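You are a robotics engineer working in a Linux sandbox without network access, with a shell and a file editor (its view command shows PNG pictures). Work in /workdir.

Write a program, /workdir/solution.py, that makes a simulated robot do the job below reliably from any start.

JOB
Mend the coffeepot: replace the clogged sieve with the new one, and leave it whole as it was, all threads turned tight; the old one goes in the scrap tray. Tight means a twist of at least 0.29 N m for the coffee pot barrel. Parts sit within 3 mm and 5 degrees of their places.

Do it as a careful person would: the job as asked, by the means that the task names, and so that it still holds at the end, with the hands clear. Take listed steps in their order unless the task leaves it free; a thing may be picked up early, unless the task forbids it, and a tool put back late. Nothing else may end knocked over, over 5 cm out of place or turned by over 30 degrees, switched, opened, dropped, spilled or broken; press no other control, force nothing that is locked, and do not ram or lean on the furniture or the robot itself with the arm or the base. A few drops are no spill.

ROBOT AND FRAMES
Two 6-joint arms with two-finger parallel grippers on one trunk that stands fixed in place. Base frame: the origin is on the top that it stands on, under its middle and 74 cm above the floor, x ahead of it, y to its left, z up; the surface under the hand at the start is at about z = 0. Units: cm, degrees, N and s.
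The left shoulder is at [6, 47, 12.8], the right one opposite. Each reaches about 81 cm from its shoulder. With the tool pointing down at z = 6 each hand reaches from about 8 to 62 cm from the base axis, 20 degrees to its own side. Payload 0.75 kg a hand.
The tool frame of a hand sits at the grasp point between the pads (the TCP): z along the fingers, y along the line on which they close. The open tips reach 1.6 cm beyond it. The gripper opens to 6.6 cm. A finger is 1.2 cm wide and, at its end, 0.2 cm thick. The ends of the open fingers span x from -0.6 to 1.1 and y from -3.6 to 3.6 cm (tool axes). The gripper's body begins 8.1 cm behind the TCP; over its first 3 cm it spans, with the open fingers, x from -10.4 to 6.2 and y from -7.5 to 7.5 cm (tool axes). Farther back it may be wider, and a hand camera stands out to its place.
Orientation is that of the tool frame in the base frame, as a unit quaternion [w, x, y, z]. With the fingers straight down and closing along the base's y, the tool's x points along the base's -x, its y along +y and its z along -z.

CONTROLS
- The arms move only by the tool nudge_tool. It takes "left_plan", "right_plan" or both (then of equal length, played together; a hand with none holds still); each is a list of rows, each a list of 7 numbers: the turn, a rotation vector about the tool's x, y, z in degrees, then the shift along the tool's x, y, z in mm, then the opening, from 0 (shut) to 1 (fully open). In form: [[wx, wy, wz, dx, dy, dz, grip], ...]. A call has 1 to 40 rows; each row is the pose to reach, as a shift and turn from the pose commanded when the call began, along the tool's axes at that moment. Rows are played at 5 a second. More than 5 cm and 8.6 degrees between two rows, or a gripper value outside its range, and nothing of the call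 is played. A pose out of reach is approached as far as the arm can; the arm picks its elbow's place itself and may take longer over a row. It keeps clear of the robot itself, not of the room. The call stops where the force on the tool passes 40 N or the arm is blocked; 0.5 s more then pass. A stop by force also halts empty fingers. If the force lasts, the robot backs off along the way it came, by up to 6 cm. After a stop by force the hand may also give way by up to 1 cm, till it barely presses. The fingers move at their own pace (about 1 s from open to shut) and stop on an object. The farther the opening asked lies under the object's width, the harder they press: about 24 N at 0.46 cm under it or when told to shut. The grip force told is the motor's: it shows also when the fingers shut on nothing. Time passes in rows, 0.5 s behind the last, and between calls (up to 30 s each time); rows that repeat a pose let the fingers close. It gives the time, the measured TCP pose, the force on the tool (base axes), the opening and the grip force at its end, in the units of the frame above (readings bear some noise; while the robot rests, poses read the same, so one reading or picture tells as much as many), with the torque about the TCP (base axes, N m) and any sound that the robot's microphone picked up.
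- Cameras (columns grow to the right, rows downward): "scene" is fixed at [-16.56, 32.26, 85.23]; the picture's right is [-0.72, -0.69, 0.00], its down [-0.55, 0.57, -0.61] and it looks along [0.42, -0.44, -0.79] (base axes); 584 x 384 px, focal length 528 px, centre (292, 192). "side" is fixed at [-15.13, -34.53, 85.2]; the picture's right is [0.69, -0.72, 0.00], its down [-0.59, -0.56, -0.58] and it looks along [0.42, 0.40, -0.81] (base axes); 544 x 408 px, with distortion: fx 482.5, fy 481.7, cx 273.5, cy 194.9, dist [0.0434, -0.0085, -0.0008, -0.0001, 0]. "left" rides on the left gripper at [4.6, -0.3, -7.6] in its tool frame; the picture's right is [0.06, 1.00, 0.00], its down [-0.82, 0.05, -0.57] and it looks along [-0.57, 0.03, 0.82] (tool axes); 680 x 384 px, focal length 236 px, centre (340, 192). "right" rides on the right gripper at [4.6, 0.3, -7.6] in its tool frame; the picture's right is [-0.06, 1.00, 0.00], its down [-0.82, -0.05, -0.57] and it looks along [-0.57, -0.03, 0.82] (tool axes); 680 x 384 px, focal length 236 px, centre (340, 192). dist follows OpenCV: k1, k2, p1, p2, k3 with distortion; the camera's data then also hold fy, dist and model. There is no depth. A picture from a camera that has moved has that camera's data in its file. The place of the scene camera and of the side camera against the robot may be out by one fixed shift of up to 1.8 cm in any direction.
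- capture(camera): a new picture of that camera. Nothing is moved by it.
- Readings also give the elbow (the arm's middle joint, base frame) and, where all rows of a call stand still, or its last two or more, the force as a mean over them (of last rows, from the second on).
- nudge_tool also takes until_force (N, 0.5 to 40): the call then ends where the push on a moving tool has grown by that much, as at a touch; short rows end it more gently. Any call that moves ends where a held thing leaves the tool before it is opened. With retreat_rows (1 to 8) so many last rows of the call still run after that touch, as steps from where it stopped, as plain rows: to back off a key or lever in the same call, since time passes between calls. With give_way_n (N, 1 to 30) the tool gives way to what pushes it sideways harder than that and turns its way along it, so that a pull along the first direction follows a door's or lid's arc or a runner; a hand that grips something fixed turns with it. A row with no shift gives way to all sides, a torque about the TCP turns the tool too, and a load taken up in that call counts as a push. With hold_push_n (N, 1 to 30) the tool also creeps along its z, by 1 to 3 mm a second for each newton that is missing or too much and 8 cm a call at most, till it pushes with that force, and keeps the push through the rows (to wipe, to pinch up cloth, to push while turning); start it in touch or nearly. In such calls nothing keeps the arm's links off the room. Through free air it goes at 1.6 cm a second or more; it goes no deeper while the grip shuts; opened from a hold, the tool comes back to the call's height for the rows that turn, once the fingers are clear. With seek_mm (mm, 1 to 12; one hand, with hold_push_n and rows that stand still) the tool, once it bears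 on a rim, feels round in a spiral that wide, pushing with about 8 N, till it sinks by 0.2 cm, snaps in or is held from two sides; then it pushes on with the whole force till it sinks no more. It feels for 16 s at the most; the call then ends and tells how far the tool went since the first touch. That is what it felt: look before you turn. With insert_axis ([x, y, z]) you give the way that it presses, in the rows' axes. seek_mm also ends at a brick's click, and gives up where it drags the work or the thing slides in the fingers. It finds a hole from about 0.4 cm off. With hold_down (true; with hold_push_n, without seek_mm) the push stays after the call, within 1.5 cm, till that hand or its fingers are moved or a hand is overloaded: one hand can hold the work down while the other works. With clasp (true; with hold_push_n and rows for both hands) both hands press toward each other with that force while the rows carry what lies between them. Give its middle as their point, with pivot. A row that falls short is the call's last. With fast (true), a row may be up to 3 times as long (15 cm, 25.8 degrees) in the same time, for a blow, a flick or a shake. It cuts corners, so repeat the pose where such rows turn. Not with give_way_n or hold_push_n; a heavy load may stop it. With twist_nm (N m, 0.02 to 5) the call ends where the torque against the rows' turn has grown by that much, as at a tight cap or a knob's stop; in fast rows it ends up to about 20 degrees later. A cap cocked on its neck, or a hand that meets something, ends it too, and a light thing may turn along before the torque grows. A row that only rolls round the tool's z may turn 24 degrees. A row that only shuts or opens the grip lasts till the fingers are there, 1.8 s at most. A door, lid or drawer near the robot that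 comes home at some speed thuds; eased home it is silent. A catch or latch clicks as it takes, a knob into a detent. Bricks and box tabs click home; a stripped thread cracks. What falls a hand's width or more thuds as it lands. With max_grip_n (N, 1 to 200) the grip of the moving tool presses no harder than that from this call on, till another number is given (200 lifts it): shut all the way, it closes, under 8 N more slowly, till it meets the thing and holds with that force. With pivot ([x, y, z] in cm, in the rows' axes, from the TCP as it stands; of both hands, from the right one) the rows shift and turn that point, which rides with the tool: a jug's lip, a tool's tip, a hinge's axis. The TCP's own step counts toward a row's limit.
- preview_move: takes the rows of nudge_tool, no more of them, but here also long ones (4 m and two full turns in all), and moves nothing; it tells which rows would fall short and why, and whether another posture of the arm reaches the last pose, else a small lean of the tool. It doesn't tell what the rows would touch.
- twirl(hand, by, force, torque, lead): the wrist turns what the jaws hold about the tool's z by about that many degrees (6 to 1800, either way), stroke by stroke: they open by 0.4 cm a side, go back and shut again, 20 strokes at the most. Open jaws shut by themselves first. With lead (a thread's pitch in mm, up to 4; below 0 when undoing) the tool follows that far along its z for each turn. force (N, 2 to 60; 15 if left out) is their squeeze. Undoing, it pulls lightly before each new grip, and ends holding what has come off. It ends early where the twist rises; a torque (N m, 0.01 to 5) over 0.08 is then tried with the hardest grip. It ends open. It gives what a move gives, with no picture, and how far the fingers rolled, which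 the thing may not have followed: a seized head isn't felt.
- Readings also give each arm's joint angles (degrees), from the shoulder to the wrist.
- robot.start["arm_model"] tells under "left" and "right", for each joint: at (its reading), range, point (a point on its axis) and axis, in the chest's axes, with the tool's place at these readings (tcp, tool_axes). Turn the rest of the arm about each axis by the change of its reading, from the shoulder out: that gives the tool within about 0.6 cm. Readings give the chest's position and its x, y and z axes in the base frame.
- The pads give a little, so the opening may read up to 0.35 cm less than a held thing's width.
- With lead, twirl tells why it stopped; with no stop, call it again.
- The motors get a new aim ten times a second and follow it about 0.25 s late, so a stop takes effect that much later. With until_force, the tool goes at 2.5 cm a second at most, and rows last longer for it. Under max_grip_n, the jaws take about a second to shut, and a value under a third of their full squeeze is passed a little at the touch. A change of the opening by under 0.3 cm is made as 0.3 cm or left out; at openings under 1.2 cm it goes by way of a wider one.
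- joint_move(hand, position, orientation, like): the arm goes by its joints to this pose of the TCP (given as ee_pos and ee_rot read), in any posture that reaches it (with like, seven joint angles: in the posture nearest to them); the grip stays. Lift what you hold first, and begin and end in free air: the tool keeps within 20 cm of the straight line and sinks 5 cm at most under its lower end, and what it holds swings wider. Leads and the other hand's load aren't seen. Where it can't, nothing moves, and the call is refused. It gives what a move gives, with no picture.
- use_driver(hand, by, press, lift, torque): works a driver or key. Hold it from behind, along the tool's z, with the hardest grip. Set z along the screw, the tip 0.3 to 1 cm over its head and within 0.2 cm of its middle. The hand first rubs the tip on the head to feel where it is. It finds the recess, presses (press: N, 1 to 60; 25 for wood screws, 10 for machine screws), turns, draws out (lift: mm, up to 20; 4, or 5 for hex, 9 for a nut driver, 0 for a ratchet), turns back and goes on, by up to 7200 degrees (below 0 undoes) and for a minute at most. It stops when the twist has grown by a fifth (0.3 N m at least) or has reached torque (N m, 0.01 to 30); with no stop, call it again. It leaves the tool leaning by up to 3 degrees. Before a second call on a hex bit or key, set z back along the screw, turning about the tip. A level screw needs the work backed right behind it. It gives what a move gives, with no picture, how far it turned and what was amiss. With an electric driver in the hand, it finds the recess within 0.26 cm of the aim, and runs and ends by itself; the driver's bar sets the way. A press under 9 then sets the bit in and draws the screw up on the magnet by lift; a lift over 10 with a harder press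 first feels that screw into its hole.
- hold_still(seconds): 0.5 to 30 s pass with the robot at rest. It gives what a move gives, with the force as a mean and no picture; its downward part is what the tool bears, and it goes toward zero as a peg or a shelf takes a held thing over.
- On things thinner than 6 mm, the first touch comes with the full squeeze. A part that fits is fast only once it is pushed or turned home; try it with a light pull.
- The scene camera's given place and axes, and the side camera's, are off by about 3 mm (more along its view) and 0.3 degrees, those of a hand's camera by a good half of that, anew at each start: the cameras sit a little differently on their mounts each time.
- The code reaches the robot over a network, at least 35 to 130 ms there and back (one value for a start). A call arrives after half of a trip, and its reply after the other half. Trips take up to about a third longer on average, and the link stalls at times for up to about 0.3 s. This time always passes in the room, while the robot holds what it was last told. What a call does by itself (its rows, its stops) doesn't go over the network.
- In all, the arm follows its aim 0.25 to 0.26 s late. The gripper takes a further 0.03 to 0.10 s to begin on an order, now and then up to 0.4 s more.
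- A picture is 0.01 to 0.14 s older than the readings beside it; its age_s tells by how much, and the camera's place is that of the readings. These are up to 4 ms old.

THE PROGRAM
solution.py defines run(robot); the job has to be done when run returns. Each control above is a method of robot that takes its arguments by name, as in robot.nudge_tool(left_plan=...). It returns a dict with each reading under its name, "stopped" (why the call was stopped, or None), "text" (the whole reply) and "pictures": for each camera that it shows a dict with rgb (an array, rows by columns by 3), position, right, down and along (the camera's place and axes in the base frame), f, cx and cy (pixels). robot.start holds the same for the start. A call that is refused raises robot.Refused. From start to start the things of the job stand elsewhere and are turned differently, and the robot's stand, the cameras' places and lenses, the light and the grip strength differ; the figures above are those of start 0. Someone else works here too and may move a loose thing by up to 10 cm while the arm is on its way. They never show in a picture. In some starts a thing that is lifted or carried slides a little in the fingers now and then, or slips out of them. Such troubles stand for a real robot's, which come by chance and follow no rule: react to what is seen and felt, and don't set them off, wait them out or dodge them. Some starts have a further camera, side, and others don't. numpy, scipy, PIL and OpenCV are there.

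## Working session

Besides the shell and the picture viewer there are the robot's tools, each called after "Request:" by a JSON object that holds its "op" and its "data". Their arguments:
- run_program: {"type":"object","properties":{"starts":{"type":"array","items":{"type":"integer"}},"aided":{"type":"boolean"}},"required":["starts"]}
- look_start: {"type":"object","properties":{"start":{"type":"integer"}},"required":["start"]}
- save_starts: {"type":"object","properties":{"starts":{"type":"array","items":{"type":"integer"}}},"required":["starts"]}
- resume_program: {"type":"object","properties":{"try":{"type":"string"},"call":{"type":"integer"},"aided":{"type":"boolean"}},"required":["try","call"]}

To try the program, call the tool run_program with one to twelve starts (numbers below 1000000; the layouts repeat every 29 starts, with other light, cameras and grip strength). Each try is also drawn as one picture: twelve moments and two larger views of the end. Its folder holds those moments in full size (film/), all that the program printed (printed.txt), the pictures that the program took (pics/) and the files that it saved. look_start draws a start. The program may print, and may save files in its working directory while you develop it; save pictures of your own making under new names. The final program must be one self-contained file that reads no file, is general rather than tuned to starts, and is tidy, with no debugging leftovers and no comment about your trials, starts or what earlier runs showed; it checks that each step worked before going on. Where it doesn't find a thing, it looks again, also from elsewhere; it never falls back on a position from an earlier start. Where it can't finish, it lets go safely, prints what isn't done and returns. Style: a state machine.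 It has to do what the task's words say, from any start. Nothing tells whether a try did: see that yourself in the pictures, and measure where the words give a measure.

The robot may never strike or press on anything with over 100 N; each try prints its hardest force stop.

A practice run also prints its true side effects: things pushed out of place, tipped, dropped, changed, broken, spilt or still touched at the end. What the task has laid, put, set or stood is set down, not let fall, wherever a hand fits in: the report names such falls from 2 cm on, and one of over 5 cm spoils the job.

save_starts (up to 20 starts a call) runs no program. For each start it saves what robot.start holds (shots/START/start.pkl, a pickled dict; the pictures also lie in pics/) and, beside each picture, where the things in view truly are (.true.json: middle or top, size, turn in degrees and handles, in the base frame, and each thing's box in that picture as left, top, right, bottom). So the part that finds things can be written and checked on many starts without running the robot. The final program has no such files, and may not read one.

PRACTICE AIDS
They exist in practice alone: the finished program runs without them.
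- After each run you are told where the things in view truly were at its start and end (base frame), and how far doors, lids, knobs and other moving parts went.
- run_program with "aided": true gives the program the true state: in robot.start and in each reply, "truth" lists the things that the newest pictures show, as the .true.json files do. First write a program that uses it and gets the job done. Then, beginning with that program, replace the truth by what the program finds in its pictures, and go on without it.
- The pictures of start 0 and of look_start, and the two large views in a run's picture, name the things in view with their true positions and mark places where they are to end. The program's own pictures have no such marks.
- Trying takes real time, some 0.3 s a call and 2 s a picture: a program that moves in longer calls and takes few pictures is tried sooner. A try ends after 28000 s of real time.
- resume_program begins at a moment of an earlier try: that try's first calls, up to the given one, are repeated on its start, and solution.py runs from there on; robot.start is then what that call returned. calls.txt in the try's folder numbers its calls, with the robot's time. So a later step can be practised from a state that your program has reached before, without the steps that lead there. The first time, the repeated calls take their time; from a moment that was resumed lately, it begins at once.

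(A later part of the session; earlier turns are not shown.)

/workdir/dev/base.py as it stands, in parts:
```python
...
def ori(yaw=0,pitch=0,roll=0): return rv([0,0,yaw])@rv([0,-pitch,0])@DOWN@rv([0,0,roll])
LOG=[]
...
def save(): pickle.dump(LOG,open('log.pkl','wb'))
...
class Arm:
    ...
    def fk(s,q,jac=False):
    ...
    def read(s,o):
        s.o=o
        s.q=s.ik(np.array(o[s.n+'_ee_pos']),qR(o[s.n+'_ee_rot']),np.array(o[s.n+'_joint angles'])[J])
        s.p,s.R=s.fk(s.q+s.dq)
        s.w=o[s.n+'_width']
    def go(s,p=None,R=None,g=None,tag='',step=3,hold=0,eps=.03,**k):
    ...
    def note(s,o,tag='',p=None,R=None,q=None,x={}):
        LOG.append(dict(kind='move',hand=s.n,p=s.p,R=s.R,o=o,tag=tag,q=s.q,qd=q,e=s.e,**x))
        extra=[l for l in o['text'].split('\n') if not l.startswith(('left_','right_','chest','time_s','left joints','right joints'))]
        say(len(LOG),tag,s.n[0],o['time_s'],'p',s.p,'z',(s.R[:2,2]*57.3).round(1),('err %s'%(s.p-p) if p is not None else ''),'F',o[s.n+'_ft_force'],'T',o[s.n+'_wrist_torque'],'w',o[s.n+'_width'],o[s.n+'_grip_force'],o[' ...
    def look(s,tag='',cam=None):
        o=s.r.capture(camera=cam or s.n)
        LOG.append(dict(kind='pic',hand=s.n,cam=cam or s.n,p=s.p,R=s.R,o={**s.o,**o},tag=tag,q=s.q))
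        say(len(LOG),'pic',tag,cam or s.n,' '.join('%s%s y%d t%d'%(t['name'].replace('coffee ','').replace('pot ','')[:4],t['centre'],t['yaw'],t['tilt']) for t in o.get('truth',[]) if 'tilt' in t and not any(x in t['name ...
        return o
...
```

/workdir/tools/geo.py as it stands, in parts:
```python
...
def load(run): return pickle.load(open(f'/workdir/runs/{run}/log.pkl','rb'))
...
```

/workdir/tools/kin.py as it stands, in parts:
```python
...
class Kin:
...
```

```bash
cd /workdir; cat > /tmp/a.py <<'EOF'
from geo import *
for r in ['009_start0','009_start22']:
    L=load(r)
    for e in L[2:36]:
        if 'dc' in e:
            print(e['tag'].ljust(5),'qerr',e['q']-e['qd'],'dq',e['q']-e['q0'],'dc',e['dc'])
EOF
./py /tmp/a.py | cut -c1-170; cut -c1-100 runs/009_start0/out.txt | sed -n 2,36p; tail -42 runs/009_start0/out.txt | cut -c1-300 | grep -v '^right\|^chest'
```

```text
far   qerr [-0.04  0.91 -0.99 -0.06  0.55 -0.17] dq [ 19.18  13.73 -13.97  -0.02   0.12  19.06] dc [ 19.39  13.61 -13.37  -0.11  -0.2   19.5 ]
fine  qerr [ 0.13  0.33 -0.22 -0.12  0.21  0.45] dq [ 0.17 -1.56  5.25 -0.07 -3.84  0.62] dc [ 0.04 -3.73  6.38  0.3  -4.57  0.17]
fine  qerr [-0.02 -0.37  0.53  0.19 -0.33 -0.1 ] dq [-0.15 -0.71  0.75  0.32 -0.54 -0.54] dc [-0.51 -0.33  0.22  0.18 -0.21 -1.06]
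fine  qerr [-0.05 -0.41  0.51 -0.18 -0.29 -0.09] dq [-0.03 -0.04 -0.02 -0.37  0.04  0.01] dc [ 0.02  2.21 -1.44 -0.54  0.86  0.71]
fine  qerr [ 0.09 -0.04 -0.12  0.    0.16  0.09] dq [ 0.14  0.37 -0.63  0.18  0.45  0.17] dc [ 0.39  0.47 -0.57  0.53  0.35  0.15]
down  qerr [ 0.04  0.44 -0.43  0.09  0.39 -0.06] dq [-0.01  0.79  0.58  0.09 -0.97 -0.11] dc [-0.43  0.34  1.92 -0.   -1.88 -0.66]
down  qerr [-0.28  0.13 -0.23  0.    0.09 -0.05] dq [-0.32 -0.63  2.05 -0.09 -1.83  0.01] dc [-0.1  -2.6   2.28 -0.35 -1.92  0.67]
down  qerr [ 0.   -0.64  1.19 -0.09 -0.95  0.33] dq [ 0.28 -1.04  3.18 -0.09 -2.54  0.38] dc [ 0.67 -0.4   1.98 -0.   -1.58  0.11]
far   qerr [-0.38 -0.62  0.18  0.21  0.03 -0.81] dq [ -6.01 -28.71  29.02   0.3   -0.31  -6.78] dc [ -6.02 -28.09  28.84   0.35   0.18  -6.58]
fine  qerr [ 0.23  0.3  -0.33 -0.26  0.29  0.33] dq [ 0.61  0.65  2.65 -0.47 -2.63  1.13] dc [ 0.76  2.19  2.97 -0.56 -3.34  1.42]
fine  qerr [ 0.17 -0.37  0.13  0.05 -0.12  0.29] dq [-0.06 -0.66  0.45  0.3  -0.41 -0.04] dc [-0.62 -2.13  0.33  0.61 -0.29 -0.94]
fine  qerr [-0.41  0.41 -0.3   0.05  0.31 -0.75] dq [-0.58  0.77 -0.43 -0.    0.43 -1.04] dc [-0.23  2.2  -1.04 -0.4   0.65 -0.35]
fine  qerr [ 0.34 -0.27  0.15 -0.11 -0.18  0.57] dq [ 0.76 -0.68  0.45 -0.15 -0.49  1.32] dc [ 0.8  -2.24  1.21 -0.11 -0.83  1.36]
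down  qerr [-0.01 -0.07 -0.04 -0.05 -0.04  0.22] dq [-0.27 -0.16  1.52  0.05 -1.21 -0.26] dc [-0.65 -0.09  1.56  0.46 -1.17 -1.1 ]
down  qerr [-0.33 -0.09 -0.13  0.31  0.13 -0.67] dq [-0.33 -0.07  1.3   0.36 -1.17 -0.89] dc [ 0.01  0.02  1.43  0.11 -1.3  -0.22]
down  qerr [-0.12  0.55  0.26 -0.2  -0.4   0.34] dq [ 0.22  0.63  1.74 -0.51 -1.86  1.01] dc [ 0.38  1.82  1.48 -0.66 -1.46  1.28]
far   qerr [ 0.04  0.17 -0.02  0.13  0.5   0.43] dq [  6.3   35.48 -55.21   0.34  19.97   6.25] dc [  6.26  35.31 -56.11   0.56  19.99   5.82]
fine  qerr [-0.1   0.37 -0.1  -0.   -0.27 -0.33] dq [-0.14 -1.2   5.19 -0.14 -4.65 -0.76] dc [-0.43 -3.4   6.2  -0.49 -4.91 -1.05]
fine  qerr [ 0.11 -0.28  0.64 -0.23 -0.08 -0.18] dq [ 0.21 -0.64  0.75 -0.23  0.18  0.15] dc [ 0.48 -0.37  0.1   0.    0.79  0.94]
fine  qerr [ 0.05 -0.32 -0.2  -0.06  0.01  0.49] dq [-0.06 -0.04 -0.84  0.17  0.09  0.67] dc [-0.5   2.11 -1.55  0.35  0.08  0.18]
fine  qerr [-0.14  0.04  0.33  0.21  0.07 -0.43] dq [-0.19  0.36  0.52  0.27  0.07 -0.92] dc [-0.11  0.38  1.1   0.06 -0.   -1.1 ]
down  qerr [ 0.08  0.31 -0.26 -0.18 -0.24  0.04] dq [ 0.17 -0.52  2.05 -0.39 -2.17  0.41] dc [ 0.47 -2.66  2.31 -0.56 -2.38  0.99]
down  qerr [ 0.03  0.4  -0.77 -0.08  0.59  0.13] dq [-0.05 -0.33  1.52  0.1  -0.79  0.08] dc [-0.47 -0.73  2.29  0.53 -1.38 -0.65]
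down  qerr [-0.18 -0.21  0.23  0.19 -0.2  -0.49] dq [-0.21 -0.96  2.93  0.27 -2.36 -0.62] dc [-0.03 -0.75  2.7   0.08 -2.16 -0.19]
far   qerr [-0.04 -1.22  0.77 -0.01 -0.47  0.42] dq [ -9.05 -37.88  40.62  -0.2   -3.48  -8.29] dc [ -9.14 -36.66  39.86  -0.54  -2.49  -8.71]
fine  qerr [ 0.16  0.15  0.03 -0.14 -0.39 -0.08] dq [ 0.2   1.11  2.39 -0.14 -2.78 -0.49] dc [ 0.43  2.79  2.36  0.01 -3.31 -0.42]
fine  qerr [ 0.08 -0.3   0.15  0.    0.15  0.54] dq [-0.08 -0.45  0.12  0.14  0.54  0.62] dc [-0.55 -1.99 -0.03  0.35  0.92  0.69]
fine  qerr [-0.18  0.61 -0.27  0.2  -0.22 -0.28] dq [-0.26  0.9  -0.42  0.2  -0.37 -0.82] dc [-0.14  2.13 -0.91 -0.   -0.68 -1.16]
fine  qerr [ 0.23 -0.35 -0.03 -0.1   0.33 -0.01] dq [ 0.4  -0.96  0.24 -0.3   0.55  0.27] dc [ 0.56 -2.44  1.18 -0.35  0.75  0.89]
down  qerr [-0.27 -0.19 -0.3   0.37  0.3   0.21] dq [-0.44 -0.19  1.41  0.47 -1.34  0.27] dc [-0.56 -0.01  1.71  0.45 -2.17  0.06]
down  qerr [ 0.14  0.45  0.05 -0.27 -0.26 -0.44] dq [ 0.41  0.59  1.74 -0.64 -1.9  -0.65] dc [ 0.65  1.79  1.68 -0.72 -1.64 -0.82]
down  qerr [-0.04 -0.22 -0.14  0.07  0.    0.42] dq [-0.18 -0.68  1.16  0.34 -1.08  0.85] dc [-0.53 -2.3   1.3   0.62 -1.08  1.05]
far   qerr [ 0.12  0.36  0.39 -0.3  -0.24  0.27] dq [ 10.99  37.34 -52.9   -0.36  16.42  10.69] dc [ 11.25  38.82 -54.2   -0.41  17.19  10.42]
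fine  qerr [-0.09  1.22 -1.71  0.29  1.08 -0.82] dq [-0.21 -0.22  2.56  0.59 -2.27 -1.09] dc [-0.51 -3.27  5.18  0.65 -3.87 -0.88]
far   qerr [ 0.08  0.16 -0.23  0.    0.07  0.31] dq [ 9.38  7.09 -4.88  0.04 -2.73  9.73] dc [ 9.46  7.72 -5.03  0.19 -3.03  9.69]
fine  qerr [-0.1   0.61 -0.06  0.08  0.22 -0.31] dq [-0.18 -0.53  4.65  0.07 -3.35 -0.62] dc [-0.47 -2.98  5.63 -0.   -3.57 -0.93]
fine  qerr [-0.03 -0.18  0.36 -0.22 -0.26  0.26] dq [ 0.06 -0.79  0.42 -0.29 -0.47  0.57] dc [ 0.48 -0.61  0.06 -0.35 -0.21  0.92]
fine  qerr [ 0.07 -0.28  0.32  0.26 -0.06 -0.33] dq [ 0.11 -0.1  -0.04  0.48  0.2  -0.59] dc [ 0.03  2.02 -1.27  0.57  0.78 -0.88]
fine  qerr [-0.07  0.02 -0.73 -0.18  0.53  0.12] dq [-0.14  0.3  -1.05 -0.44  0.59  0.45] dc [-0.46  0.34 -0.38 -0.61  0.06  0.94]
down  qerr [ 0.06 -0.21  0.34  0.12 -0.45 -0.26] dq [ 0.17  0.08  1.97  0.3  -2.18 -0.34] dc [ 0.49  0.28  2.54  0.53 -2.25 -0.7 ]
down  qerr [ 0.14  0.17 -0.29 -0.49  0.43  0.52] dq [ 0.08  0.06  1.22 -0.61 -0.64  0.78] dc [-0.44 -2.16  1.51 -0.48 -1.08  0.87]
down  qerr [-0.2   0.37 -0.41  0.32  0.17 -0.15] dq [-0.34 -0.06  1.64  0.81 -1.76 -0.67] dc [-0.2  -0.49  2.05  0.84 -1.93 -1.13]
far   qerr [-0.14 -0.7   0.61 -0.05 -0.57 -0.38] dq [ -5.58 -29.81  31.06  -0.38  -2.04  -5.86] dc [ -5.44 -29.17  30.45  -0.68  -0.94  -5.49]
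fine  qerr [-0.09 -0.24 -0.27  0.31 -0.11  0.28] dq [ 0.05  0.19  2.28  0.36 -2.42  0.65] dc [ 0.53  2.27  2.55  0.4  -3.34  0.99]
fine  qerr [ 0.31 -0.16  0.37 -0.36 -0.27 -0.17] dq [ 0.4   0.08  0.64 -0.67 -0.16 -0.45] dc [ 0.15  0.24  0.27 -0.66  0.63 -0.89]
fine  qerr [-0.28  0.09 -0.07  0.41  0.19 -0.14] dq [-0.59  0.25 -0.45  0.77  0.45  0.04] dc [-0.69  0.16 -1.28  0.71  0.33  0.79]
fine  qerr [ 0.28 -0.06 -0.04 -0.36  0.04  0.49] dq [ 0.56 -0.15  0.04 -0.77 -0.14  0.62] dc [ 0.67 -1.93  0.98 -0.76 -0.71  0.2 ]
down  qerr [ 0.08 -0.2   0.12 -0.15 -0.13 -0.16] dq [-0.12 -0.5   1.87  0.21 -1.53 -0.56] dc [-0.59 -0.3   1.81  0.71 -1.39 -1.02]
down  qerr [-0.24  0.46 -0.28  0.26  0.33 -0.  ] dq [-0.32  0.61  0.98  0.41 -0.87  0.15] dc [-0.08  1.99  1.26  0.15 -1.21  0.77]
down  qerr [ 0.12 -0.16  0.01  0.1  -0.31  0.23] dq [ 0.36 -0.63  1.64 -0.16 -1.98  0.24] dc [ 0.63 -2.31  1.63 -0.61 -1.67  0.  ]
far   qerr [ 0.21  0.18  0.36 -0.24 -0.25  0.25] dq [  6.24  36.21 -54.62  -0.33  19.15   6.18] dc [  6.03  37.88 -55.88  -0.09  19.92   6.07]
fine  qerr [-0.18  0.74 -0.29  0.24  0.25 -0.58] dq [-0.39 -0.83  4.64  0.47 -3.39 -0.83] dc [-0.6  -3.41  5.84  0.59 -4.16 -0.87]
fine  qerr [ 0.12 -0.29  0.42  0.04 -0.24  0.25] dq [ 0.3  -1.03  0.71 -0.19 -0.49  0.82] dc [ 0.56 -0.74  0.29 -0.59 -0.25  1.19]
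fine  qerr [-0.09 -0.39  0.08 -0.25 -0.02 -0.04] dq [-0.21 -0.11 -0.34 -0.29  0.22 -0.28] dc [-0.51  2.12 -1.33 -0.04  0.77 -0.86]
fine  qerr [ 0.09  0.01 -0.35  0.07  0.49  0.23] dq [ 0.18  0.4  -0.43  0.32  0.51  0.27] dc [ 0.47  0.45 -0.08  0.6   0.02  0.65]
down  qerr [-0.18  0.59 -0.18 -0.03  0.31 -0.65] dq [-0.33 -0.2   2.81 -0.1  -2.03 -0.93] dc [-0.53 -2.63  3.89 -0.42 -2.38 -0.9 ]
down  qerr [ 0.33 -0.04  0.15 -0.3   0.03  0.84] dq [ 0.51 -1.05  2.36 -0.27 -1.9   1.48] dc [ 0.57 -1.01  2.21  0.03 -1.93  1.26]
down  qerr [-0.42  0.12 -0.4   0.45  0.08 -0.68] dq [-0.74 -0.2   1.38  0.75 -1.52 -1.52] dc [-0.71 -0.31  1.78  0.35 -1.6  -1.45]
far   qerr [-0.06 -1.18  0.5  -0.16 -0.2   0.15] dq [ -8.84 -38.18  40.99  -0.62  -3.49  -8.37] dc [ -8.78 -36.99  40.49  -0.8   -2.77  -8.52]
fine  qerr [ 0.25 -0.16  0.15 -0.1  -0.05  0.01] dq [ 0.31  0.76  2.78  0.06 -2.71 -0.14] dc [ 0.45  2.75  2.63  0.51 -3.32 -0.15]
fine  qerr [-0.13  0.35 -0.12  0.19  0.14 -0.23] dq [-0.38  0.51 -0.27  0.29  0.19 -0.24] dc [-0.63  0.15 -1.06  0.16  0.57 -0.01]
fine  qerr [ 0.14 -0.28  0.15 -0.19 -0.24  0.47] dq [ 0.27 -0.63  0.28 -0.37 -0.38  0.7 ] dc [ 0.52 -2.19  1.03 -0.54 -0.67  0.61]
fine  qerr [-0.21  0.24 -0.22  0.3   0.16 -0.53] dq [-0.35  0.52 -0.38  0.49  0.4  -1.  ] dc [-0.52  2.12 -1.06  0.54  0.76 -1.08]
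down  qerr [ 0.24 -0.01 -0.26 -0.04  0.11  0.47] dq [ 0.5  -0.61  1.65 -0.34 -1.37  1.05] dc [ 0.65 -2.43  2.81 -0.65 -2.    1.2 ]
down  qerr [ 0.01 -0.14  0.21 -0.1  -0.12 -0.22] dq [-0.23 -0.18  1.85 -0.06 -1.57 -0.69] dc [-0.63 -0.04  1.64  0.39 -1.45 -1.08]
down  qerr [-0.04  0.32  0.01  0.19  0.04  0.42] dq [-0.05  0.44  1.15  0.29 -1.17  0.64] dc [-0.01  1.96  1.14  0.16 -1.21  0.83]
far   qerr [ 0.43  0.2  -0.18 -0.45  0.19 -0.04] dq [ 11.3   36.66 -53.63  -0.64  16.82  10.38] dc [ 11.22  36.46 -54.37  -0.53  17.15  10.43]
fine  qerr [-0.13  0.88 -0.76  0.18  0.42  0.14] dq [-0.57 -0.4   4.09  0.64 -3.36  0.18] dc [-0.82 -3.12  5.75  0.8  -4.31  0.04]
3 far l 4.0 p [22.18  4.7  26.78] z [-0.1  0.5] err [ 0.13 -0.2  -0.22] F [-4.6, 14.9, -9.0] T [-0.2
4 fine l 4.8 p [22.01  4.83 25.35] z [-0.   0.3] err [-0.04 -0.07 -0.15] F [6.0, -14.1, 6.6] T [0.21
5 fine l 5.5 p [21.97  4.97 25.52] z [-0.1 -0.2] err [-0.08  0.07  0.02] F [5.6, -14.4, 7.0] T [0.28
6 fine l 6.3 p [22.1   5.04 25.56] z [ 0.2 -0.1] err [0.05 0.14 0.06] F [-5.2, 11.6, -8.2] T [-0.27,
7 fine l 7.1 p [21.97  4.91 25.59] z [ 0. -0.] err [-0.08  0.01  0.09] F [-4.9, 13.7, -8.1] T [-0.18
8 down l 8.1 p [22.08  4.56 24.67] z [-0.2  0.3] err [-0.03 -0.08 -0.13] F [-1.4, 1.0, 1.3] T [0.11,
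9 down l 9.2 p [22.34  4.67 24.11] z [-0. -0.] err [0.23 0.03 0.01] F [6.0, -15.1, 5.9] T [0.23, 0.0
10 down l 10.2 p [22.1   4.76 23.29] z [ 0.2 -0.3] err [-0.01  0.12 -0.11] F [6.4, -14.0, 5.7] T [0.
11 far l 12.0 p [19.76 19.64 27.24] z [-0.  -0.5] err [0.02 0.25 0.24] F [3.6, -7.5, 4.1] T [-0.22, 
12 fine l 12.7 p [19.74 19.31 25.51] z [0.1 0.3] err [-0.   -0.08  0.01] F [1.1, -0.7, 3.5] T [0.14,
13 fine l 13.5 p [19.61 19.41 25.63] z [ 0.1 -0.3] err [-0.13  0.02  0.13] F [3.2, -8.8, 4.8] T [0.2
14 fine l 14.3 p [19.96 19.41 25.44] z [-0.2  0.3] err [ 0.22  0.02 -0.06] F [-3.7, 6.7, -6.4] T [-0
15 fine l 15.1 p [19.59 19.36 25.57] z [ 0.2 -0.2] err [-0.15 -0.03  0.07] F [4.8, -7.8, 4.6] T [0.1
16 down l 16.1 p [19.66 19.5  24.86] z [ 0.1 -0.1] err [ 0.03 -0.    0.06] F [3.6, -8.3, 5.4] T [0.2
17 down l 17.1 p [19.69 19.55 24.22] z [-0.2 -0.2] err [0.06 0.05 0.12] F [2.4, -6.3, 4.3] T [0.26, 
18 down l 18.1 p [19.82 19.43 22.97] z [-0.   0.5] err [ 0.19 -0.07 -0.43] F [1.0, -1.6, 4.2] T [0.2
19 far l 20.0 p [22.08  3.15 26.87] z [-0.3  0.6] err [-0.12  0.09 -0.13] F [-4.9, 14.7, -8.1] T [-0
20 fine l 20.8 p [22.34  2.9  25.25] z [-0. -0.] err [ 0.14 -0.16 -0.25] F [5.3, -17.4, 7.4] T [0.19
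21 fine l 21.5 p [22.13  3.21 25.4 ] z [0.1 0.3] err [-0.07  0.15 -0.1 ] F [3.8, -8.2, 0.4] T [-0.23
22 fine l 22.3 p [22.17  3.08 25.86] z [ 0.2 -0.5] err [-0.03  0.02  0.36] F [-5.4, 14.3, -8.2] T [-
23 fine l 23.1 p [22.21  3.15 25.3 ] z [-0.3  0.3] err [ 0.01  0.09 -0.2 ] F [1.0, -4.5, 4.6] T [0.2
24 down l 24.1 p [22.27  2.97 24.68] z [ 0.2 -0.1] err [ 0.07 -0.19 -0.12] F [6.1, -16.7, 7.4] T [0.
25 down l 25.1 p [22.23  3.11 24.17] z [-0.   0.2] err [ 0.03 -0.05  0.07] F [5.8, -16.4, 7.2] T [0.
26 down l 26.1 p [22.27  3.22 23.45] z [-0.1 -0.2] err [0.07 0.06 0.05] F [5.2, -16.1, 7.0] T [0.27,
27 far l 28.2 p [19.8  22.63 27.2 ] z [ 0.5 -0.8] err [-0.16  0.32  0.2 ] F [2.3, -7.7, 4.4] T [-0.2
28 fine l 29.0 p [20.01 22.15 25.41] z [ 0.2 -0.1] err [ 0.05 -0.16 -0.09] F [1.8, -1.0, 5.6] T [0.2
29 fine l 29.8 p [19.84 22.43 25.57] z [-0. -0.] err [-0.12  0.12  0.07] F [3.2, -7.2, 2.4] T [-0.2,
30 fine l 30.6 p [20.12 22.06 25.34] z [-0.2  0. ] err [ 0.16 -0.25 -0.16] F [-5.2, 6.2, -5.1] T [0.
31 fine l 31.5 p [19.8  22.43 25.69] z [ 0.1 -0. ] err [-0.16  0.12  0.19] F [5.5, -6.9, 3.3] T [-0.
32 down l 32.5 p [19.84 22.47 25.05] z [-0.2 -0.3] err [-0.02  0.04  0.25] F [2.7, -8.1, 4.4] T [0.2
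33 down l 33.5 p [19.96 22.3  23.85] z [0.1 0.3] err [ 0.1  -0.13 -0.25] F [1.0, 0.6, 4.2] T [0.19, 
34 down l 34.2 p [19.86 22.42 23.58] z [ 0.1 -0.3] err [-0.   -0.01  0.18] F [3.4, -7.5, 5.3] T [0.2
35 far l 36.2 p [20.57  3.72 26.52] z [0.1 0.6] err [ 0.03 -0.09 -0.48] F [-4.3, 12.6, -8.1] T [-0.1
36 fine l 37.0 p [20.6   3.53 25.4 ] z [-0.5  0.5] err [ 0.06 -0.28 -0.1 ] F [4.7, -16.5, 7.4] T [0.
37 fine l 37.8 p [20.54  4.04 25.51] z [ 0.1 -0.2] err [0.   0.23 0.01] F [5.9, -15.1, 7.6] T [0.19,
68 joint_move l 69.0 p [22.18  5.05 24.42] z [-0.3  0.7]  F [-4.7, 13.0, -7.5] T [-0.21, -0.18, 0.06] w 6.59 0.0  
time_s: 69.0
left_ee_pos: [22.18, 5.05, 24.42]
left_ee_rot: [-0.003, -0.001, 1.0, 0.006]
left_ft_force: [-4.7, 13.0, -7.5]
left_wrist_torque: [-0.21, -0.18, 0.06]
left_width: 6.59
left_grip_force: 0.0
left_joint angles: [68.9, 19.7, 0.0, 60.0, 0.0, 101.1, 69.0]
left_elbow: [11.7, 32.29, 38.99]
69 joint_move l 69.8 p [22.21  5.1  23.74] z [-0.5  1.1]  F [2.1, -6.7, 5.1] T [0.23, 0.01, 0.02] w 6.59 0.1  
time_s: 69.8
left_ee_pos: [22.21, 5.1, 23.74]
left_ee_rot: [-0.004, -0.001, 1.0, 0.01]
left_ft_force: [2.1, -6.7, 5.1]
left_wrist_torque: [0.23, 0.01, 0.02]
left_width: 6.59
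left_grip_force: 0.1
left_joint angles: [68.8, 19.7, 0.0, 61.3, 0.0, 100.2, 68.9]
left_elbow: [11.7, 32.29, 38.99]
70 hold_still l 73.4 p [22.26  5.14 23.68] z [-0.5  1.1]  F [2.0, -4.6, 4.3] T [0.2, 0.04, 0.01] w 6.59 0.1  
71 hold_still l 84.0 p [22.32  5.19 23.59] z [-0.5  1.1]  F [0.9, -1.6, 1.4] T [0.12, 0.02, 0.03] w 6.59 0.0  
```

```bash
cd /workdir; cat > /tmp/a.py <<'EOF'
from geo import *
for r in ['009_start22']:
    L=load(r);k=Kin(L[0]['o'],'left')
    E=np.zeros(6)
    for e in L[2:44]:
        if 'dc' in e:
            E=E+e['dc']-(e['q']-e['q0'])
            q=e['q'];p,R=k.fk(q)[:2]
            Jm=np.zeros((6,6))
            for i in range(6):
                d=np.zeros(6);d[i]=.01;pp,RR=k.fk(q+d)[:2]
                Jm[:3,i]=(pp-p)/100/np.radians(.01);Jm[3:,i]=Rot.from_matrix(RR@R.T).as_rotvec()/np.radians(.01)
            tau=-Jm.T@np.r_[e['o']['left_ft_force'],e['o']['left_wrist_torque']]
            print(e['tag'].ljust(5),' | '.join('%5.2f %5.2f E%5.2f t%5.2f'%(e['dc'][i],(e['q']-e['q0'])[i],E[i],tau[i]) for i in (0,1,2,3,4,5)))
EOF
./py /tmp/a.py | cut -c1-200
```

```text
far    9.46  9.38 E 0.08 t 0.47 |  7.72  7.09 E 0.63 t-0.51 | -5.03 -4.88 E-0.16 t-1.51 |  0.19  0.04 E 0.15 t 0.26 | -3.03 -2.73 E-0.30 t-1.33 |  9.69  9.73 E-0.05 t-0.02
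fine  -0.47 -0.18 E-0.21 t 0.05 | -2.98 -0.53 E-1.82 t 0.91 |  5.63  4.65 E 0.82 t 4.32 | -0.00  0.07 E 0.07 t 0.00 | -3.57 -3.35 E-0.51 t 3.27 | -0.93 -0.62 E-0.35 t 0.00
fine   0.48  0.06 E 0.21 t-0.17 | -0.61 -0.79 E-1.64 t 0.09 |  0.06  0.42 E 0.46 t 3.53 | -0.35 -0.29 E 0.02 t-0.12 | -0.21 -0.47 E-0.25 t 2.96 |  0.92  0.57 E-0.00 t 0.04
fine   0.03  0.11 E 0.14 t 0.19 |  2.02 -0.10 E 0.48 t-1.55 | -1.27 -0.04 E-0.77 t-3.65 |  0.57  0.48 E 0.11 t 0.17 |  0.78  0.20 E 0.33 t-2.23 | -0.88 -0.59 E-0.28 t-0.04
fine  -0.46 -0.14 E-0.17 t 0.27 |  0.34  0.30 E 0.52 t-1.41 | -0.38 -1.05 E-0.10 t-3.90 | -0.61 -0.44 E-0.06 t 0.04 |  0.06  0.59 E-0.20 t-2.60 |  0.94  0.45 E 0.21 t 0.02
down   0.49  0.17 E 0.15 t-0.26 |  0.28  0.08 E 0.73 t 1.67 |  2.54  1.97 E 0.47 t 1.32 |  0.53  0.30 E 0.16 t-0.04 | -2.25 -2.18 E-0.27 t-0.00 | -0.70 -0.34 E-0.14 t-0.06
down  -0.44  0.08 E-0.38 t-0.37 | -2.16  0.06 E-1.48 t 0.98 |  1.51  1.22 E 0.76 t 4.22 | -0.48 -0.61 E 0.30 t-0.21 | -1.08 -0.64 E-0.70 t 3.01 |  0.87  0.78 E-0.05 t 0.02
down  -0.20 -0.34 E-0.24 t 0.12 | -0.49 -0.06 E-1.92 t 0.56 |  2.05  1.64 E 1.18 t 3.93 |  0.84  0.81 E 0.33 t 0.11 | -1.93 -1.76 E-0.87 t 2.97 | -1.13 -0.67 E-0.51 t-0.02
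far   -5.44 -5.58 E-0.10 t-0.25 | -29.17 -29.81 E-1.28 t 0.25 | 30.45 31.06 E 0.57 t 3.10 | -0.68 -0.38 E 0.03 t-0.22 | -0.94 -2.04 E 0.23 t 2.20 | -5.49 -5.86 E-0.13 t 0.00
fine   0.53  0.05 E 0.38 t 0.14 |  2.27  0.19 E 0.80 t 0.81 |  2.55  2.28 E 0.84 t 1.09 |  0.40  0.36 E 0.07 t 0.12 | -3.34 -2.42 E-0.68 t-0.05 |  0.99  0.65 E 0.20 t 0.01
fine   0.15  0.40 E 0.13 t 0.06 |  0.24  0.08 E 0.95 t 1.21 |  0.27  0.64 E 0.47 t 1.59 | -0.66 -0.67 E 0.08 t-0.02 |  0.63 -0.16 E 0.11 t 0.54 | -0.89 -0.45 E-0.24 t 0.01
fine  -0.69 -0.59 E 0.03 t-0.03 |  0.16  0.25 E 0.86 t-0.49 | -1.28 -0.45 E-0.37 t-2.97 |  0.71  0.77 E 0.02 t 0.07 |  0.33  0.45 E-0.02 t-1.35 |  0.79  0.04 E 0.51 t 0.00
fine   0.67  0.56 E 0.13 t-0.13 | -1.93 -0.15 E-0.92 t 0.03 |  0.98  0.04 E 0.58 t 3.28 | -0.76 -0.77 E 0.03 t-0.01 | -0.71 -0.14 E-0.59 t 1.86 |  0.20  0.62 E 0.09 t 0.03
down  -0.59 -0.12 E-0.33 t-0.35 | -0.30 -0.50 E-0.72 t-0.11 |  1.81  1.87 E 0.51 t 2.73 |  0.71  0.21 E 0.53 t-0.17 | -1.39 -1.53 E-0.46 t 1.58 | -1.02 -0.56 E-0.37 t 0.02
down  -0.08 -0.32 E-0.09 t-0.16 |  1.99  0.61 E 0.66 t 1.15 |  1.26  0.98 E 0.79 t 1.16 |  0.15  0.41 E 0.28 t-0.06 | -1.21 -0.87 E-0.79 t-0.28 |  0.77  0.15 E 0.25 t-0.00
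down   0.63  0.36 E 0.17 t 0.05 | -2.31 -0.63 E-1.02 t-0.07 |  1.63  1.64 E 0.78 t 3.03 | -0.61 -0.16 E-0.17 t 0.01 | -1.67 -1.98 E-0.48 t 1.75 |  0.00  0.24 E 0.02 t 0.01
far    6.03  6.24 E-0.04 t 0.05 | 37.88 36.21 E 0.64 t-2.35 | -55.88 -54.62 E-0.48 t-4.44 | -0.09 -0.33 E 0.06 t-0.04 | 19.92 19.15 E 0.30 t-3.06 |  6.07  6.18 E-0.09 t 0.04
fine  -0.60 -0.39 E-0.25 t 0.28 | -3.41 -0.83 E-1.94 t 1.11 |  5.84  4.64 E 0.72 t 4.33 |  0.59  0.47 E 0.18 t 0.16 | -4.16 -3.39 E-0.48 t 3.56 | -0.87 -0.83 E-0.12 t-0.03
fine   0.56  0.30 E 0.02 t 0.33 | -0.74 -1.03 E-1.65 t 1.14 |  0.29  0.71 E 0.30 t 4.50 | -0.59 -0.19 E-0.21 t 0.09 | -0.25 -0.49 E-0.23 t 3.62 |  1.19  0.82 E 0.24 t 0.03
fine  -0.51 -0.21 E-0.28 t-0.26 |  2.12 -0.11 E 0.58 t-1.97 | -1.33 -0.34 E-0.69 t-4.32 | -0.04 -0.29 E 0.04 t-0.10 |  0.77  0.22 E 0.31 t-2.92 | -0.86 -0.28 E-0.33 t-0.04
fine   0.47  0.18 E 0.01 t-0.20 |  0.45  0.40 E 0.63 t-1.79 | -0.08 -0.43 E-0.34 t-4.35 |  0.60  0.32 E 0.32 t-0.03 |  0.02  0.51 E-0.18 t-3.07 |  0.65  0.27 E 0.05 t-0.00
down  -0.53 -0.33 E-0.20 t-0.05 | -2.63 -0.20 E-1.80 t 0.93 |  3.89  2.81 E 0.75 t 4.31 | -0.42 -0.10 E-0.00 t-0.07 | -2.38 -2.03 E-0.52 t 3.46 | -0.90 -0.93 E 0.09 t-0.03
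down   0.57  0.51 E-0.14 t 0.22 | -1.01 -1.05 E-1.76 t 1.52 |  2.21  2.36 E 0.60 t 4.87 |  0.03 -0.27 E 0.30 t 0.03 | -1.93 -1.90 E-0.56 t 3.55 |  1.26  1.48 E-0.14 t 0.06
down  -0.71 -0.74 E-0.11 t 0.12 | -0.31 -0.20 E-1.87 t 1.18 |  1.78  1.38 E 1.00 t 4.44 |  0.35  0.75 E-0.10 t 0.07 | -1.60 -1.52 E-0.64 t 3.26 | -1.45 -1.52 E-0.08 t-0.05
far   -8.78 -8.84 E-0.05 t-0.15 | -36.99 -38.18 E-0.69 t 0.11 | 40.49 40.99 E 0.50 t 2.98 | -0.80 -0.62 E-0.29 t-0.06 | -2.77 -3.49 E 0.09 t 2.16 | -8.52 -8.37 E-0.22 t-0.05
fine   0.45  0.31 E 0.09 t-0.06 |  2.75  0.76 E 1.30 t 0.82 |  2.63  2.78 E 0.35 t 1.33 |  0.51  0.06 E 0.16 t 0.03 | -3.32 -2.71 E-0.52 t 0.02 | -0.15 -0.14 E-0.23 t-0.04
fine  -0.63 -0.38 E-0.16 t-0.16 |  0.15  0.51 E 0.95 t-0.40 | -1.06 -0.27 E-0.44 t-2.73 |  0.16  0.29 E 0.04 t-0.07 |  0.57  0.19 E-0.13 t-1.26 | -0.01 -0.24 E-0.00 t-0.03
fine   0.52  0.27 E 0.08 t 0.20 | -2.19 -0.63 E-0.60 t 0.25 |  1.03  0.28 E 0.32 t 3.04 | -0.54 -0.37 E-0.13 t 0.11 | -0.67 -0.38 E-0.42 t 1.50 |  0.61  0.70 E-0.09 t 0.02
fine  -0.52 -0.35 E-0.09 t-0.26 |  2.12  0.52 E 1.00 t-0.92 | -1.06 -0.38 E-0.37 t-3.13 |  0.54  0.49 E-0.07 t-0.12 |  0.76  0.40 E-0.05 t-1.13 | -1.08 -1.00 E-0.17 t-0.03
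down   0.65  0.50 E 0.05 t 0.10 | -2.43 -0.61 E-0.83 t-0.20 |  2.81  1.65 E 0.80 t 2.68 | -0.65 -0.34 E-0.38 t 0.07 | -2.00 -1.37 E-0.69 t 1.54 |  1.20  1.05 E-0.03 t 0.03
down  -0.63 -0.23 E-0.34 t 0.17 | -0.04 -0.18 E-0.69 t 0.12 |  1.64  1.85 E 0.59 t 2.90 |  0.39 -0.06 E 0.07 t 0.06 | -1.45 -1.57 E-0.57 t 1.49 | -1.08 -0.69 E-0.42 t-0.02
down  -0.01 -0.05 E-0.31 t 0.18 |  1.96  0.44 E 0.84 t 1.22 |  1.14  1.15 E 0.58 t 1.36 |  0.16  0.29 E-0.06 t 0.11 | -1.21 -1.17 E-0.61 t-0.23 |  0.83  0.64 E-0.22 t 0.02
far   11.22 11.30 E-0.39 t-0.17 | 36.46 36.66 E 0.64 t-1.85 | -54.37 -53.63 E-0.16 t-4.04 | -0.53 -0.64 E 0.05 t-0.12 | 17.15 16.82 E-0.28 t-2.69 | 10.43 10.38 E-0.18 t 0.03
fine  -0.82 -0.57 E-0.64 t-0.36 | -3.12 -0.40 E-2.08 t 1.03 |  5.75  4.09 E 1.51 t 4.35 |  0.80  0.64 E 0.21 t-0.10 | -4.31 -3.36 E-1.22 t 3.34 |  0.04  0.18 E-0.32 t-0.05
fine   0.52  0.14 E-0.26 t 0.18 | -0.88 -1.22 E-1.75 t 1.26 |  0.76  1.18 E 1.08 t 4.24 | -0.53 -0.22 E-0.10 t 0.03 | -0.42 -0.76 E-0.88 t 3.02 | -0.75 -0.60 E-0.46 t-0.02
fine  -0.00  0.04 E-0.30 t 0.03 |  2.17 -0.03 E 0.46 t-1.67 | -1.33 -0.56 E 0.31 t-4.16 |  0.38 -0.00 E 0.28 t 0.09 |  0.87  0.59 E-0.60 t-2.71 |  1.08  0.96 E-0.35 t-0.00
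fine  -0.39 -0.33 E-0.36 t-0.10 |  0.43  0.17 E 0.71 t 1.44 |  1.04  0.62 E 0.74 t 1.25 |  0.10  0.34 E 0.04 t 0.01 | -0.77 -0.67 E-0.70 t 0.10 | -1.11 -1.17 E-0.29 t-0.02
down   0.87  0.95 E-0.44 t-0.02 | -2.04  0.07 E-1.40 t 0.98 |  1.50  1.35 E 0.89 t 4.04 | -0.65 -0.70 E 0.10 t-0.06 | -1.16 -1.17 E-0.69 t 2.93 |  1.49  1.61 E-0.40 t 0.04
down  -0.85 -0.70 E-0.59 t-0.07 | -0.67 -0.12 E-1.95 t 1.13 |  2.03  1.68 E 1.24 t 4.22 |  0.75  0.73 E 0.12 t-0.02 | -1.53 -1.20 E-1.02 t 2.99 | -1.34 -1.13 E-0.61 t-0.01
down   0.62  0.46 E-0.44 t 0.21 | -0.77 -0.91 E-1.81 t 0.85 |  2.14  2.41 E 0.96 t 4.31 | -0.68 -0.66 E 0.10 t 0.04 | -1.84 -2.08 E-0.78 t 3.13 |  1.01  0.93 E-0.52 t 0.04
far   -15.68 -15.87 E-0.26 t 0.05 | -22.29 -23.12 E-0.97 t 0.09 | 23.10 23.92 E 0.15 t 2.96 |  0.67  1.04 E-0.26 t 0.06 | -0.17 -1.30 E 0.35 t 2.29 | -16.21 -16.53 E-0.20 t-0.02
fine   0.95  0.59 E 0.11 t 0.26 |  2.36  0.74 E 0.65 t 1.06 |  2.43  1.99 E 0.59 t 1.31 | -1.06 -0.87 E-0.45 t 0.07 | -3.38 -2.48 E-0.55 t 0.06 |  1.55  1.06 E 0.29 t 0.02
```

```bash
cd /workdir; cat > /tmp/a.py <<'EOF'
from geo import *
for r in ['009_start22','009_start0','009_start5']:
    L=load(r);k=Kin(L[0]['o'],'left')
    D=np.array([e['q']-np.array(e['o']['left_joint angles'])[J] for e in L[2:] ])
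    print(D.mean(0),D.std(0))
    P=np.array([k.fk(np.array(e['o']['left_joint angles'])[J])[0]-e['o']['left_ee_pos'] for e in L[2:]]);print(P.mean(0),P.std(0))
    if r=='009_start22':
      E=np.zeros(6);qp=None
      for e in L[1:44]:
        q=np.array(e['o']['left_joint angles'])[J]
        if 'dc' in e and e['hand']=='left':
            E=E+e['dc']-(q-qp)
            print(e['tag'].ljust(5),' | '.join('%5.2f %5.2f E%5.2f'%(e['dc'][i],(q-qp)[i],E[i]) for i in (0,1,2,3,4,5)))
        qp=q
EOF
./py /tmp/a.py | cut -c1-200; cat tools/kin.py
```

```text
[-0.   -0.01  0.02  0.   -0.01 -0.  ] [0.04 0.05 0.08 0.05 0.08 0.06]
[ 0. -0.  0.] [0.02 0.02 0.03]
far    9.46  9.40 E 0.06 |  7.72  7.00 E 0.72 | -5.03 -4.70 E-0.33 |  0.19  0.00 E 0.19 | -3.03 -2.90 E-0.13 |  9.69  9.70 E-0.01
fine  -0.47 -0.10 E-0.30 | -2.98 -0.50 E-1.77 |  5.63  4.70 E 0.59 | -0.00  0.10 E 0.09 | -3.57 -3.40 E-0.30 | -0.93 -0.50 E-0.44
fine   0.48  0.00 E 0.18 | -0.61 -0.70 E-1.68 |  0.06  0.30 E 0.35 | -0.35 -0.20 E-0.06 | -0.21 -0.40 E-0.11 |  0.92  0.50 E-0.02
fine   0.03  0.10 E 0.11 |  2.02 -0.20 E 0.54 | -1.27  0.00 E-0.91 |  0.57  0.40 E 0.11 |  0.78  0.20 E 0.47 | -0.88 -0.60 E-0.29
fine  -0.46 -0.20 E-0.14 |  0.34  0.30 E 0.58 | -0.38 -1.10 E-0.19 | -0.61 -0.40 E-0.11 |  0.06  0.60 E-0.07 |  0.94  0.40 E 0.25
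down   0.49  0.20 E 0.15 |  0.28  0.10 E 0.77 |  2.54  1.90 E 0.45 |  0.53  0.30 E 0.12 | -2.25 -2.10 E-0.23 | -0.70 -0.30 E-0.15
down  -0.44  0.10 E-0.39 | -2.16  0.00 E-1.39 |  1.51  1.30 E 0.66 | -0.48 -0.60 E 0.25 | -1.08 -0.80 E-0.50 |  0.87  0.80 E-0.07
down  -0.20 -0.30 E-0.30 | -0.49  0.00 E-1.88 |  2.05  1.70 E 1.01 |  0.84  0.70 E 0.39 | -1.93 -1.80 E-0.63 | -1.13 -0.70 E-0.50
far   -5.44 -5.60 E-0.14 | -29.17 -29.90 E-1.15 | 30.45 31.10 E 0.37 | -0.68 -0.30 E 0.01 | -0.94 -2.00 E 0.43 | -5.49 -5.90 E-0.09
fine   0.53  0.10 E 0.29 |  2.27  0.20 E 0.92 |  2.55  2.30 E 0.62 |  0.40  0.30 E 0.11 | -3.34 -2.40 E-0.51 |  0.99  0.70 E 0.20
fine   0.15  0.30 E 0.14 |  0.24  0.20 E 0.95 |  0.27  0.60 E 0.28 | -0.66 -0.60 E 0.05 |  0.63 -0.10 E 0.23 | -0.89 -0.50 E-0.19
fine  -0.69 -0.50 E-0.05 |  0.16  0.20 E 0.91 | -1.28 -0.50 E-0.50 |  0.71  0.80 E-0.04 |  0.33  0.40 E 0.15 |  0.79  0.10 E 0.50
fine   0.67  0.50 E 0.11 | -1.93 -0.10 E-0.92 |  0.98  0.00 E 0.49 | -0.76 -0.80 E 0.00 | -0.71  0.00 E-0.56 |  0.20  0.60 E 0.09
down  -0.59 -0.10 E-0.37 | -0.30 -0.50 E-0.72 |  1.81  1.90 E 0.39 |  0.71  0.20 E 0.51 | -1.39 -1.60 E-0.35 | -1.02 -0.60 E-0.33
down  -0.08 -0.30 E-0.15 |  1.99  0.50 E 0.77 |  1.26  1.00 E 0.65 |  0.15  0.40 E 0.27 | -1.21 -1.00 E-0.56 |  0.77  0.10 E 0.35
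down   0.63  0.30 E 0.18 | -2.31 -0.60 E-0.94 |  1.63  1.70 E 0.58 | -0.61 -0.10 E-0.24 | -1.67 -1.90 E-0.33 |  0.00  0.30 E 0.05
far    6.03  6.30 E-0.10 | 37.88 36.20 E 0.73 | -55.88 -54.60 E-0.70 | -0.09 -0.40 E 0.07 | 19.92 19.10 E 0.49 |  6.07  6.20 E-0.08
fine  -0.60 -0.40 E-0.30 | -3.41 -0.80 E-1.88 |  5.84  4.50 E 0.64 |  0.59  0.50 E 0.15 | -4.16 -3.30 E-0.37 | -0.87 -0.80 E-0.15
fine   0.56  0.30 E-0.03 | -0.74 -1.00 E-1.62 |  0.29  0.70 E 0.23 | -0.59 -0.20 E-0.23 | -0.25 -0.50 E-0.12 |  1.19  0.70 E 0.34
fine  -0.51 -0.30 E-0.24 |  2.12  0.00 E 0.50 | -1.33 -0.50 E-0.60 | -0.04 -0.20 E-0.07 |  0.77  0.40 E 0.25 | -0.86 -0.20 E-0.31
fine   0.47  0.30 E-0.07 |  0.45  0.30 E 0.65 | -0.08 -0.30 E-0.38 |  0.60  0.20 E 0.33 |  0.02  0.30 E-0.03 |  0.65  0.30 E 0.04
down  -0.53 -0.40 E-0.20 | -2.63 -0.20 E-1.78 |  3.89  2.80 E 0.72 | -0.42 -0.10 E 0.01 | -2.38 -2.00 E-0.41 | -0.90 -0.90 E 0.04
down   0.57  0.50 E-0.13 | -1.01 -1.10 E-1.68 |  2.21  2.40 E 0.53 |  0.03 -0.20 E 0.24 | -1.93 -1.90 E-0.44 |  1.26  1.40 E-0.10
down  -0.71 -0.70 E-0.15 | -0.31 -0.10 E-1.90 |  1.78  1.30 E 1.01 |  0.35  0.60 E-0.01 | -1.60 -1.40 E-0.65 | -1.45 -1.40 E-0.15
far   -8.78 -8.90 E-0.03 | -36.99 -38.30 E-0.59 | 40.49 41.20 E 0.30 | -0.80 -0.50 E-0.32 | -2.77 -3.70 E 0.29 | -8.52 -8.50 E-0.18
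fine   0.45  0.30 E 0.12 |  2.75  0.80 E 1.36 |  2.63  2.70 E 0.23 |  0.51  0.00 E 0.19 | -3.32 -2.70 E-0.33 | -0.15 -0.20 E-0.13
fine  -0.63 -0.30 E-0.21 |  0.15  0.50 E 1.01 | -1.06 -0.20 E-0.62 |  0.16  0.30 E 0.05 |  0.57  0.20 E 0.05 | -0.01 -0.10 E-0.04
fine   0.52  0.30 E 0.00 | -2.19 -0.70 E-0.47 |  1.03  0.20 E 0.21 | -0.54 -0.40 E-0.08 | -0.67 -0.40 E-0.22 |  0.61  0.70 E-0.12
fine  -0.52 -0.40 E-0.12 |  2.12  0.60 E 1.05 | -1.06 -0.40 E-0.46 |  0.54  0.50 E-0.04 |  0.76  0.50 E 0.04 | -1.08 -1.00 E-0.21
down   0.65  0.50 E 0.02 | -2.43 -0.60 E-0.79 |  2.81  1.70 E 0.66 | -0.65 -0.30 E-0.39 | -2.00 -1.40 E-0.56 |  1.20  0.90 E 0.09
down  -0.63 -0.20 E-0.40 | -0.04 -0.20 E-0.62 |  1.64  1.90 E 0.40 |  0.39 -0.10 E 0.10 | -1.45 -1.60 E-0.41 | -1.08 -0.60 E-0.40
down  -0.01 -0.10 E-0.31 |  1.96  0.40 E 0.94 |  1.14  1.20 E 0.34 |  0.16  0.30 E-0.04 | -1.21 -1.30 E-0.32 |  0.83  0.60 E-0.16
far   11.22 11.30 E-0.39 | 36.46 36.70 E 0.69 | -54.37 -53.80 E-0.22 | -0.53 -0.60 E 0.03 | 17.15 17.00 E-0.17 | 10.43 10.50 E-0.23
fine  -0.82 -0.50 E-0.71 | -3.12 -0.30 E-2.12 |  5.75  4.00 E 1.53 |  0.80  0.60 E 0.23 | -4.31 -3.30 E-1.17 |  0.04  0.10 E-0.29
fine   0.52  0.10 E-0.29 | -0.88 -1.30 E-1.71 |  0.76  1.30 E 0.98 | -0.53 -0.20 E-0.10 | -0.42 -0.80 E-0.79 | -0.75 -0.70 E-0.34
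fine  -0.00  0.10 E-0.39 |  2.17  0.00 E 0.46 | -1.33 -0.70 E 0.35 |  0.38  0.00 E 0.28 |  0.87  0.70 E-0.62 |  1.08  1.00 E-0.26
fine  -0.39 -0.30 E-0.48 |  0.43  0.20 E 0.69 |  1.04  0.70 E 0.69 |  0.10  0.20 E 0.18 | -0.77 -0.70 E-0.69 | -1.11 -1.10 E-0.27
down   0.87  0.80 E-0.40 | -2.04  0.00 E-1.35 |  1.50  1.50 E 0.70 | -0.65 -0.50 E 0.03 | -1.16 -1.30 E-0.56 |  1.49  1.60 E-0.38
down  -0.85 -0.60 E-0.65 | -0.67 -0.20 E-1.81 |  2.03  1.70 E 1.03 |  0.75  0.70 E 0.09 | -1.53 -1.30 E-0.79 | -1.34 -1.10 E-0.62
down   0.62  0.40 E-0.44 | -0.77 -0.80 E-1.78 |  2.14  2.20 E 0.96 | -0.68 -0.70 E 0.11 | -1.84 -1.90 E-0.73 |  1.01  0.80 E-0.41
far   -15.68 -15.80 E-0.32 | -22.29 -23.10 E-0.97 | 23.10 24.10 E-0.03 |  0.67  1.10 E-0.32 | -0.17 -1.50 E 0.60 | -16.21 -16.40 E-0.22
fine   0.95  0.60 E 0.03 |  2.36  0.70 E 0.69 |  2.43  1.90 E 0.49 | -1.06 -1.00 E-0.38 | -3.38 -2.40 E-0.38 |  1.55  1.00 E 0.33
[ 0.   -0.01  0.01  0.01 -0.03  0.01] [0.04 0.05 0.06 0.06 0.06 0.06]
[-0.    0.01  0.  ] [0.02 0.02 0.03]
[-0.01 -0.01 -0.    0.01 -0.01 -0.01] [0.04 0.05 0.07 0.05 0.07 0.06]
[-0.01 -0.   -0.01] [0.03 0.02 0.02]
import numpy as np, pickle
from scipy.spatial.transform import Rotation as Rot
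def qR(q): return Rot.from_quat([q[1],q[2],q[3],q[0]]).as_matrix()
J=[0,1,3,4,5,6]
class Kin:
    def __init__(s,start,h):
        m=start['arm_model'][h]
        s.q0=np.array(m['at'])[J]; c=np.array(start['chest position'])
        s.pt=np.array(m['point'])[J]+[0,0,12.8]; s.ax=np.array(m['axis'])[J]; s.ax/=np.linalg.norm(s.ax,axis=1)[:,None]
        s.p0=np.array(m['tcp'])+[0,0,12.8]; s.R0=Rot.from_matrix(np.array(m['tool_axes']).T).as_matrix()
    def fk(s,q,jac=False):
        R=np.eye(3);t=np.zeros(3);A=[];P=[]
        for i in range(6):
            A.append(R@s.ax[i]);P.append(R@s.pt[i]+t)
            Ri=Rot.from_rotvec(s.ax[i]*(q[i]-s.q0[i]),degrees=True).as_matrix()
            t=t+R@(s.pt[i]-Ri@s.pt[i]);R=R@Ri
        p=R@s.p0+t
        if jac:
            A=np.array(A);return p,R@s.R0,np.r_[np.cross(A,p-np.array(P)).T*np.pi/180,A.T]
        return p,R@s.R0
    def ik(s,p,R,q):
        q=np.array(q,float)
        for k in range(30):
            pp,RR,Jm=s.fk(q,True)
            e=np.r_[p-pp,Rot.from_matrix(R@RR.T).as_rotvec(degrees=True)]
            if np.abs(e).max()<1e-4:break
            d=np.linalg.solve(Jm.T@Jm+1e-6*np.eye(6),Jm.T@e); q+=d/max(1,np.abs(d).max()/15)
        return q
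```

```bash
cd /workdir; cat > dev/e7.py <<'EOF'
def run(robot):
    LOG.append(dict(kind='start',o=robot.start))
    L=Arm(robot,'left',np.zeros(6));R=Arm(robot,'right',np.zeros(6))
    def raw(rows,tag,pic=False):
        o=robot.nudge_tool(left_plan=rows);L.read(o);L.note(o,tag,x=dict(rows=rows))
        if pic: L.look(tag)
    try:
        R.go([25,-22,26],ori())
        L.go([24,14,24],ori())
        for k in range(5): raw([[0,0,0,0,0,0,1]],'zero',True)
        for k in range(5): raw([[0,0,0,0,0,.02,1]],'tiny',True)
        for k in range(8): raw([[0,0,0,.4,-.2,0,1]],'lat',True)
        for k in range(8): raw([[0,0,0,0,0,3,1]],'down',True)
        for k in range(8): raw([[0,0,0,0,0,3,1]]*5,'downh',True)
    finally: save()
EOF
cat dev/base.py dev/e7.py > solution.py
```

```text
(no output)
```

Request:
{"op": "run_program", "data": {"starts": [22]}}

```text
start 22: the program ran to its end; ended at 42 s after 70 calls; force stops 0; side effects: none; picture: runs/010_start22/film.png
truly, at the start (base frame, cm): coffee pot jug middle [26.6, 0.8, 4.8], turned -121.0 degrees; new sieve middle [33.5, 20.3, 2.4], turned -141.0 degrees; coffee pot lid middle [26.7, 1.0, 16.5], turned -121.0 degrees; coffee pot barrel middle [26.7, 1.0, 11.7], turned -121.0 degrees; pasado scrap top [27.5, -20.7, 0.4], turned -91.0 degrees; scrap tray middle [27.5, -20.7, 0.9], turned -91.0 degrees; coffee pot board middle [29.7, 23.9, 0.4], turned -90.0 degrees; coffee pot leaflet middle [52.9, 3.3, 13.3], turned -93.0 degrees
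truly, at the end (base frame, cm): coffee pot jug middle [26.6, 0.8, 4.8], turned -121.0 degrees; new sieve middle [33.5, 20.3, 2.4], turned -141.0 degrees; coffee pot lid middle [26.7, 1.0, 16.5], turned -121.0 degrees; coffee pot barrel middle [26.7, 1.0, 11.7], turned -121.0 degrees; pasado scrap top [27.5, -20.7, 0.4], turned -91.0 degrees; coffee pot board middle [29.7, 23.9, 0.4], turned -90.0 degrees; scrap tray middle [27.5, -20.7, 0.9], turned -91.0 degrees; coffee pot leaflet middle [52.9, 3.3, 13.3], turned -93.0 degrees; blue school t-shirt middle [50.0, 42.4, 3.2], its own corners (two of the hem, then the upper outer ends) [[42.1, 41.9, 0.1], [49.3, 42.8, 0.1], [54.9, 32.6, 0.1], [44.5, 50.1, 0.1]], the middle of its top edge [58.4, 40.2, 0.5], 20% lying open
```

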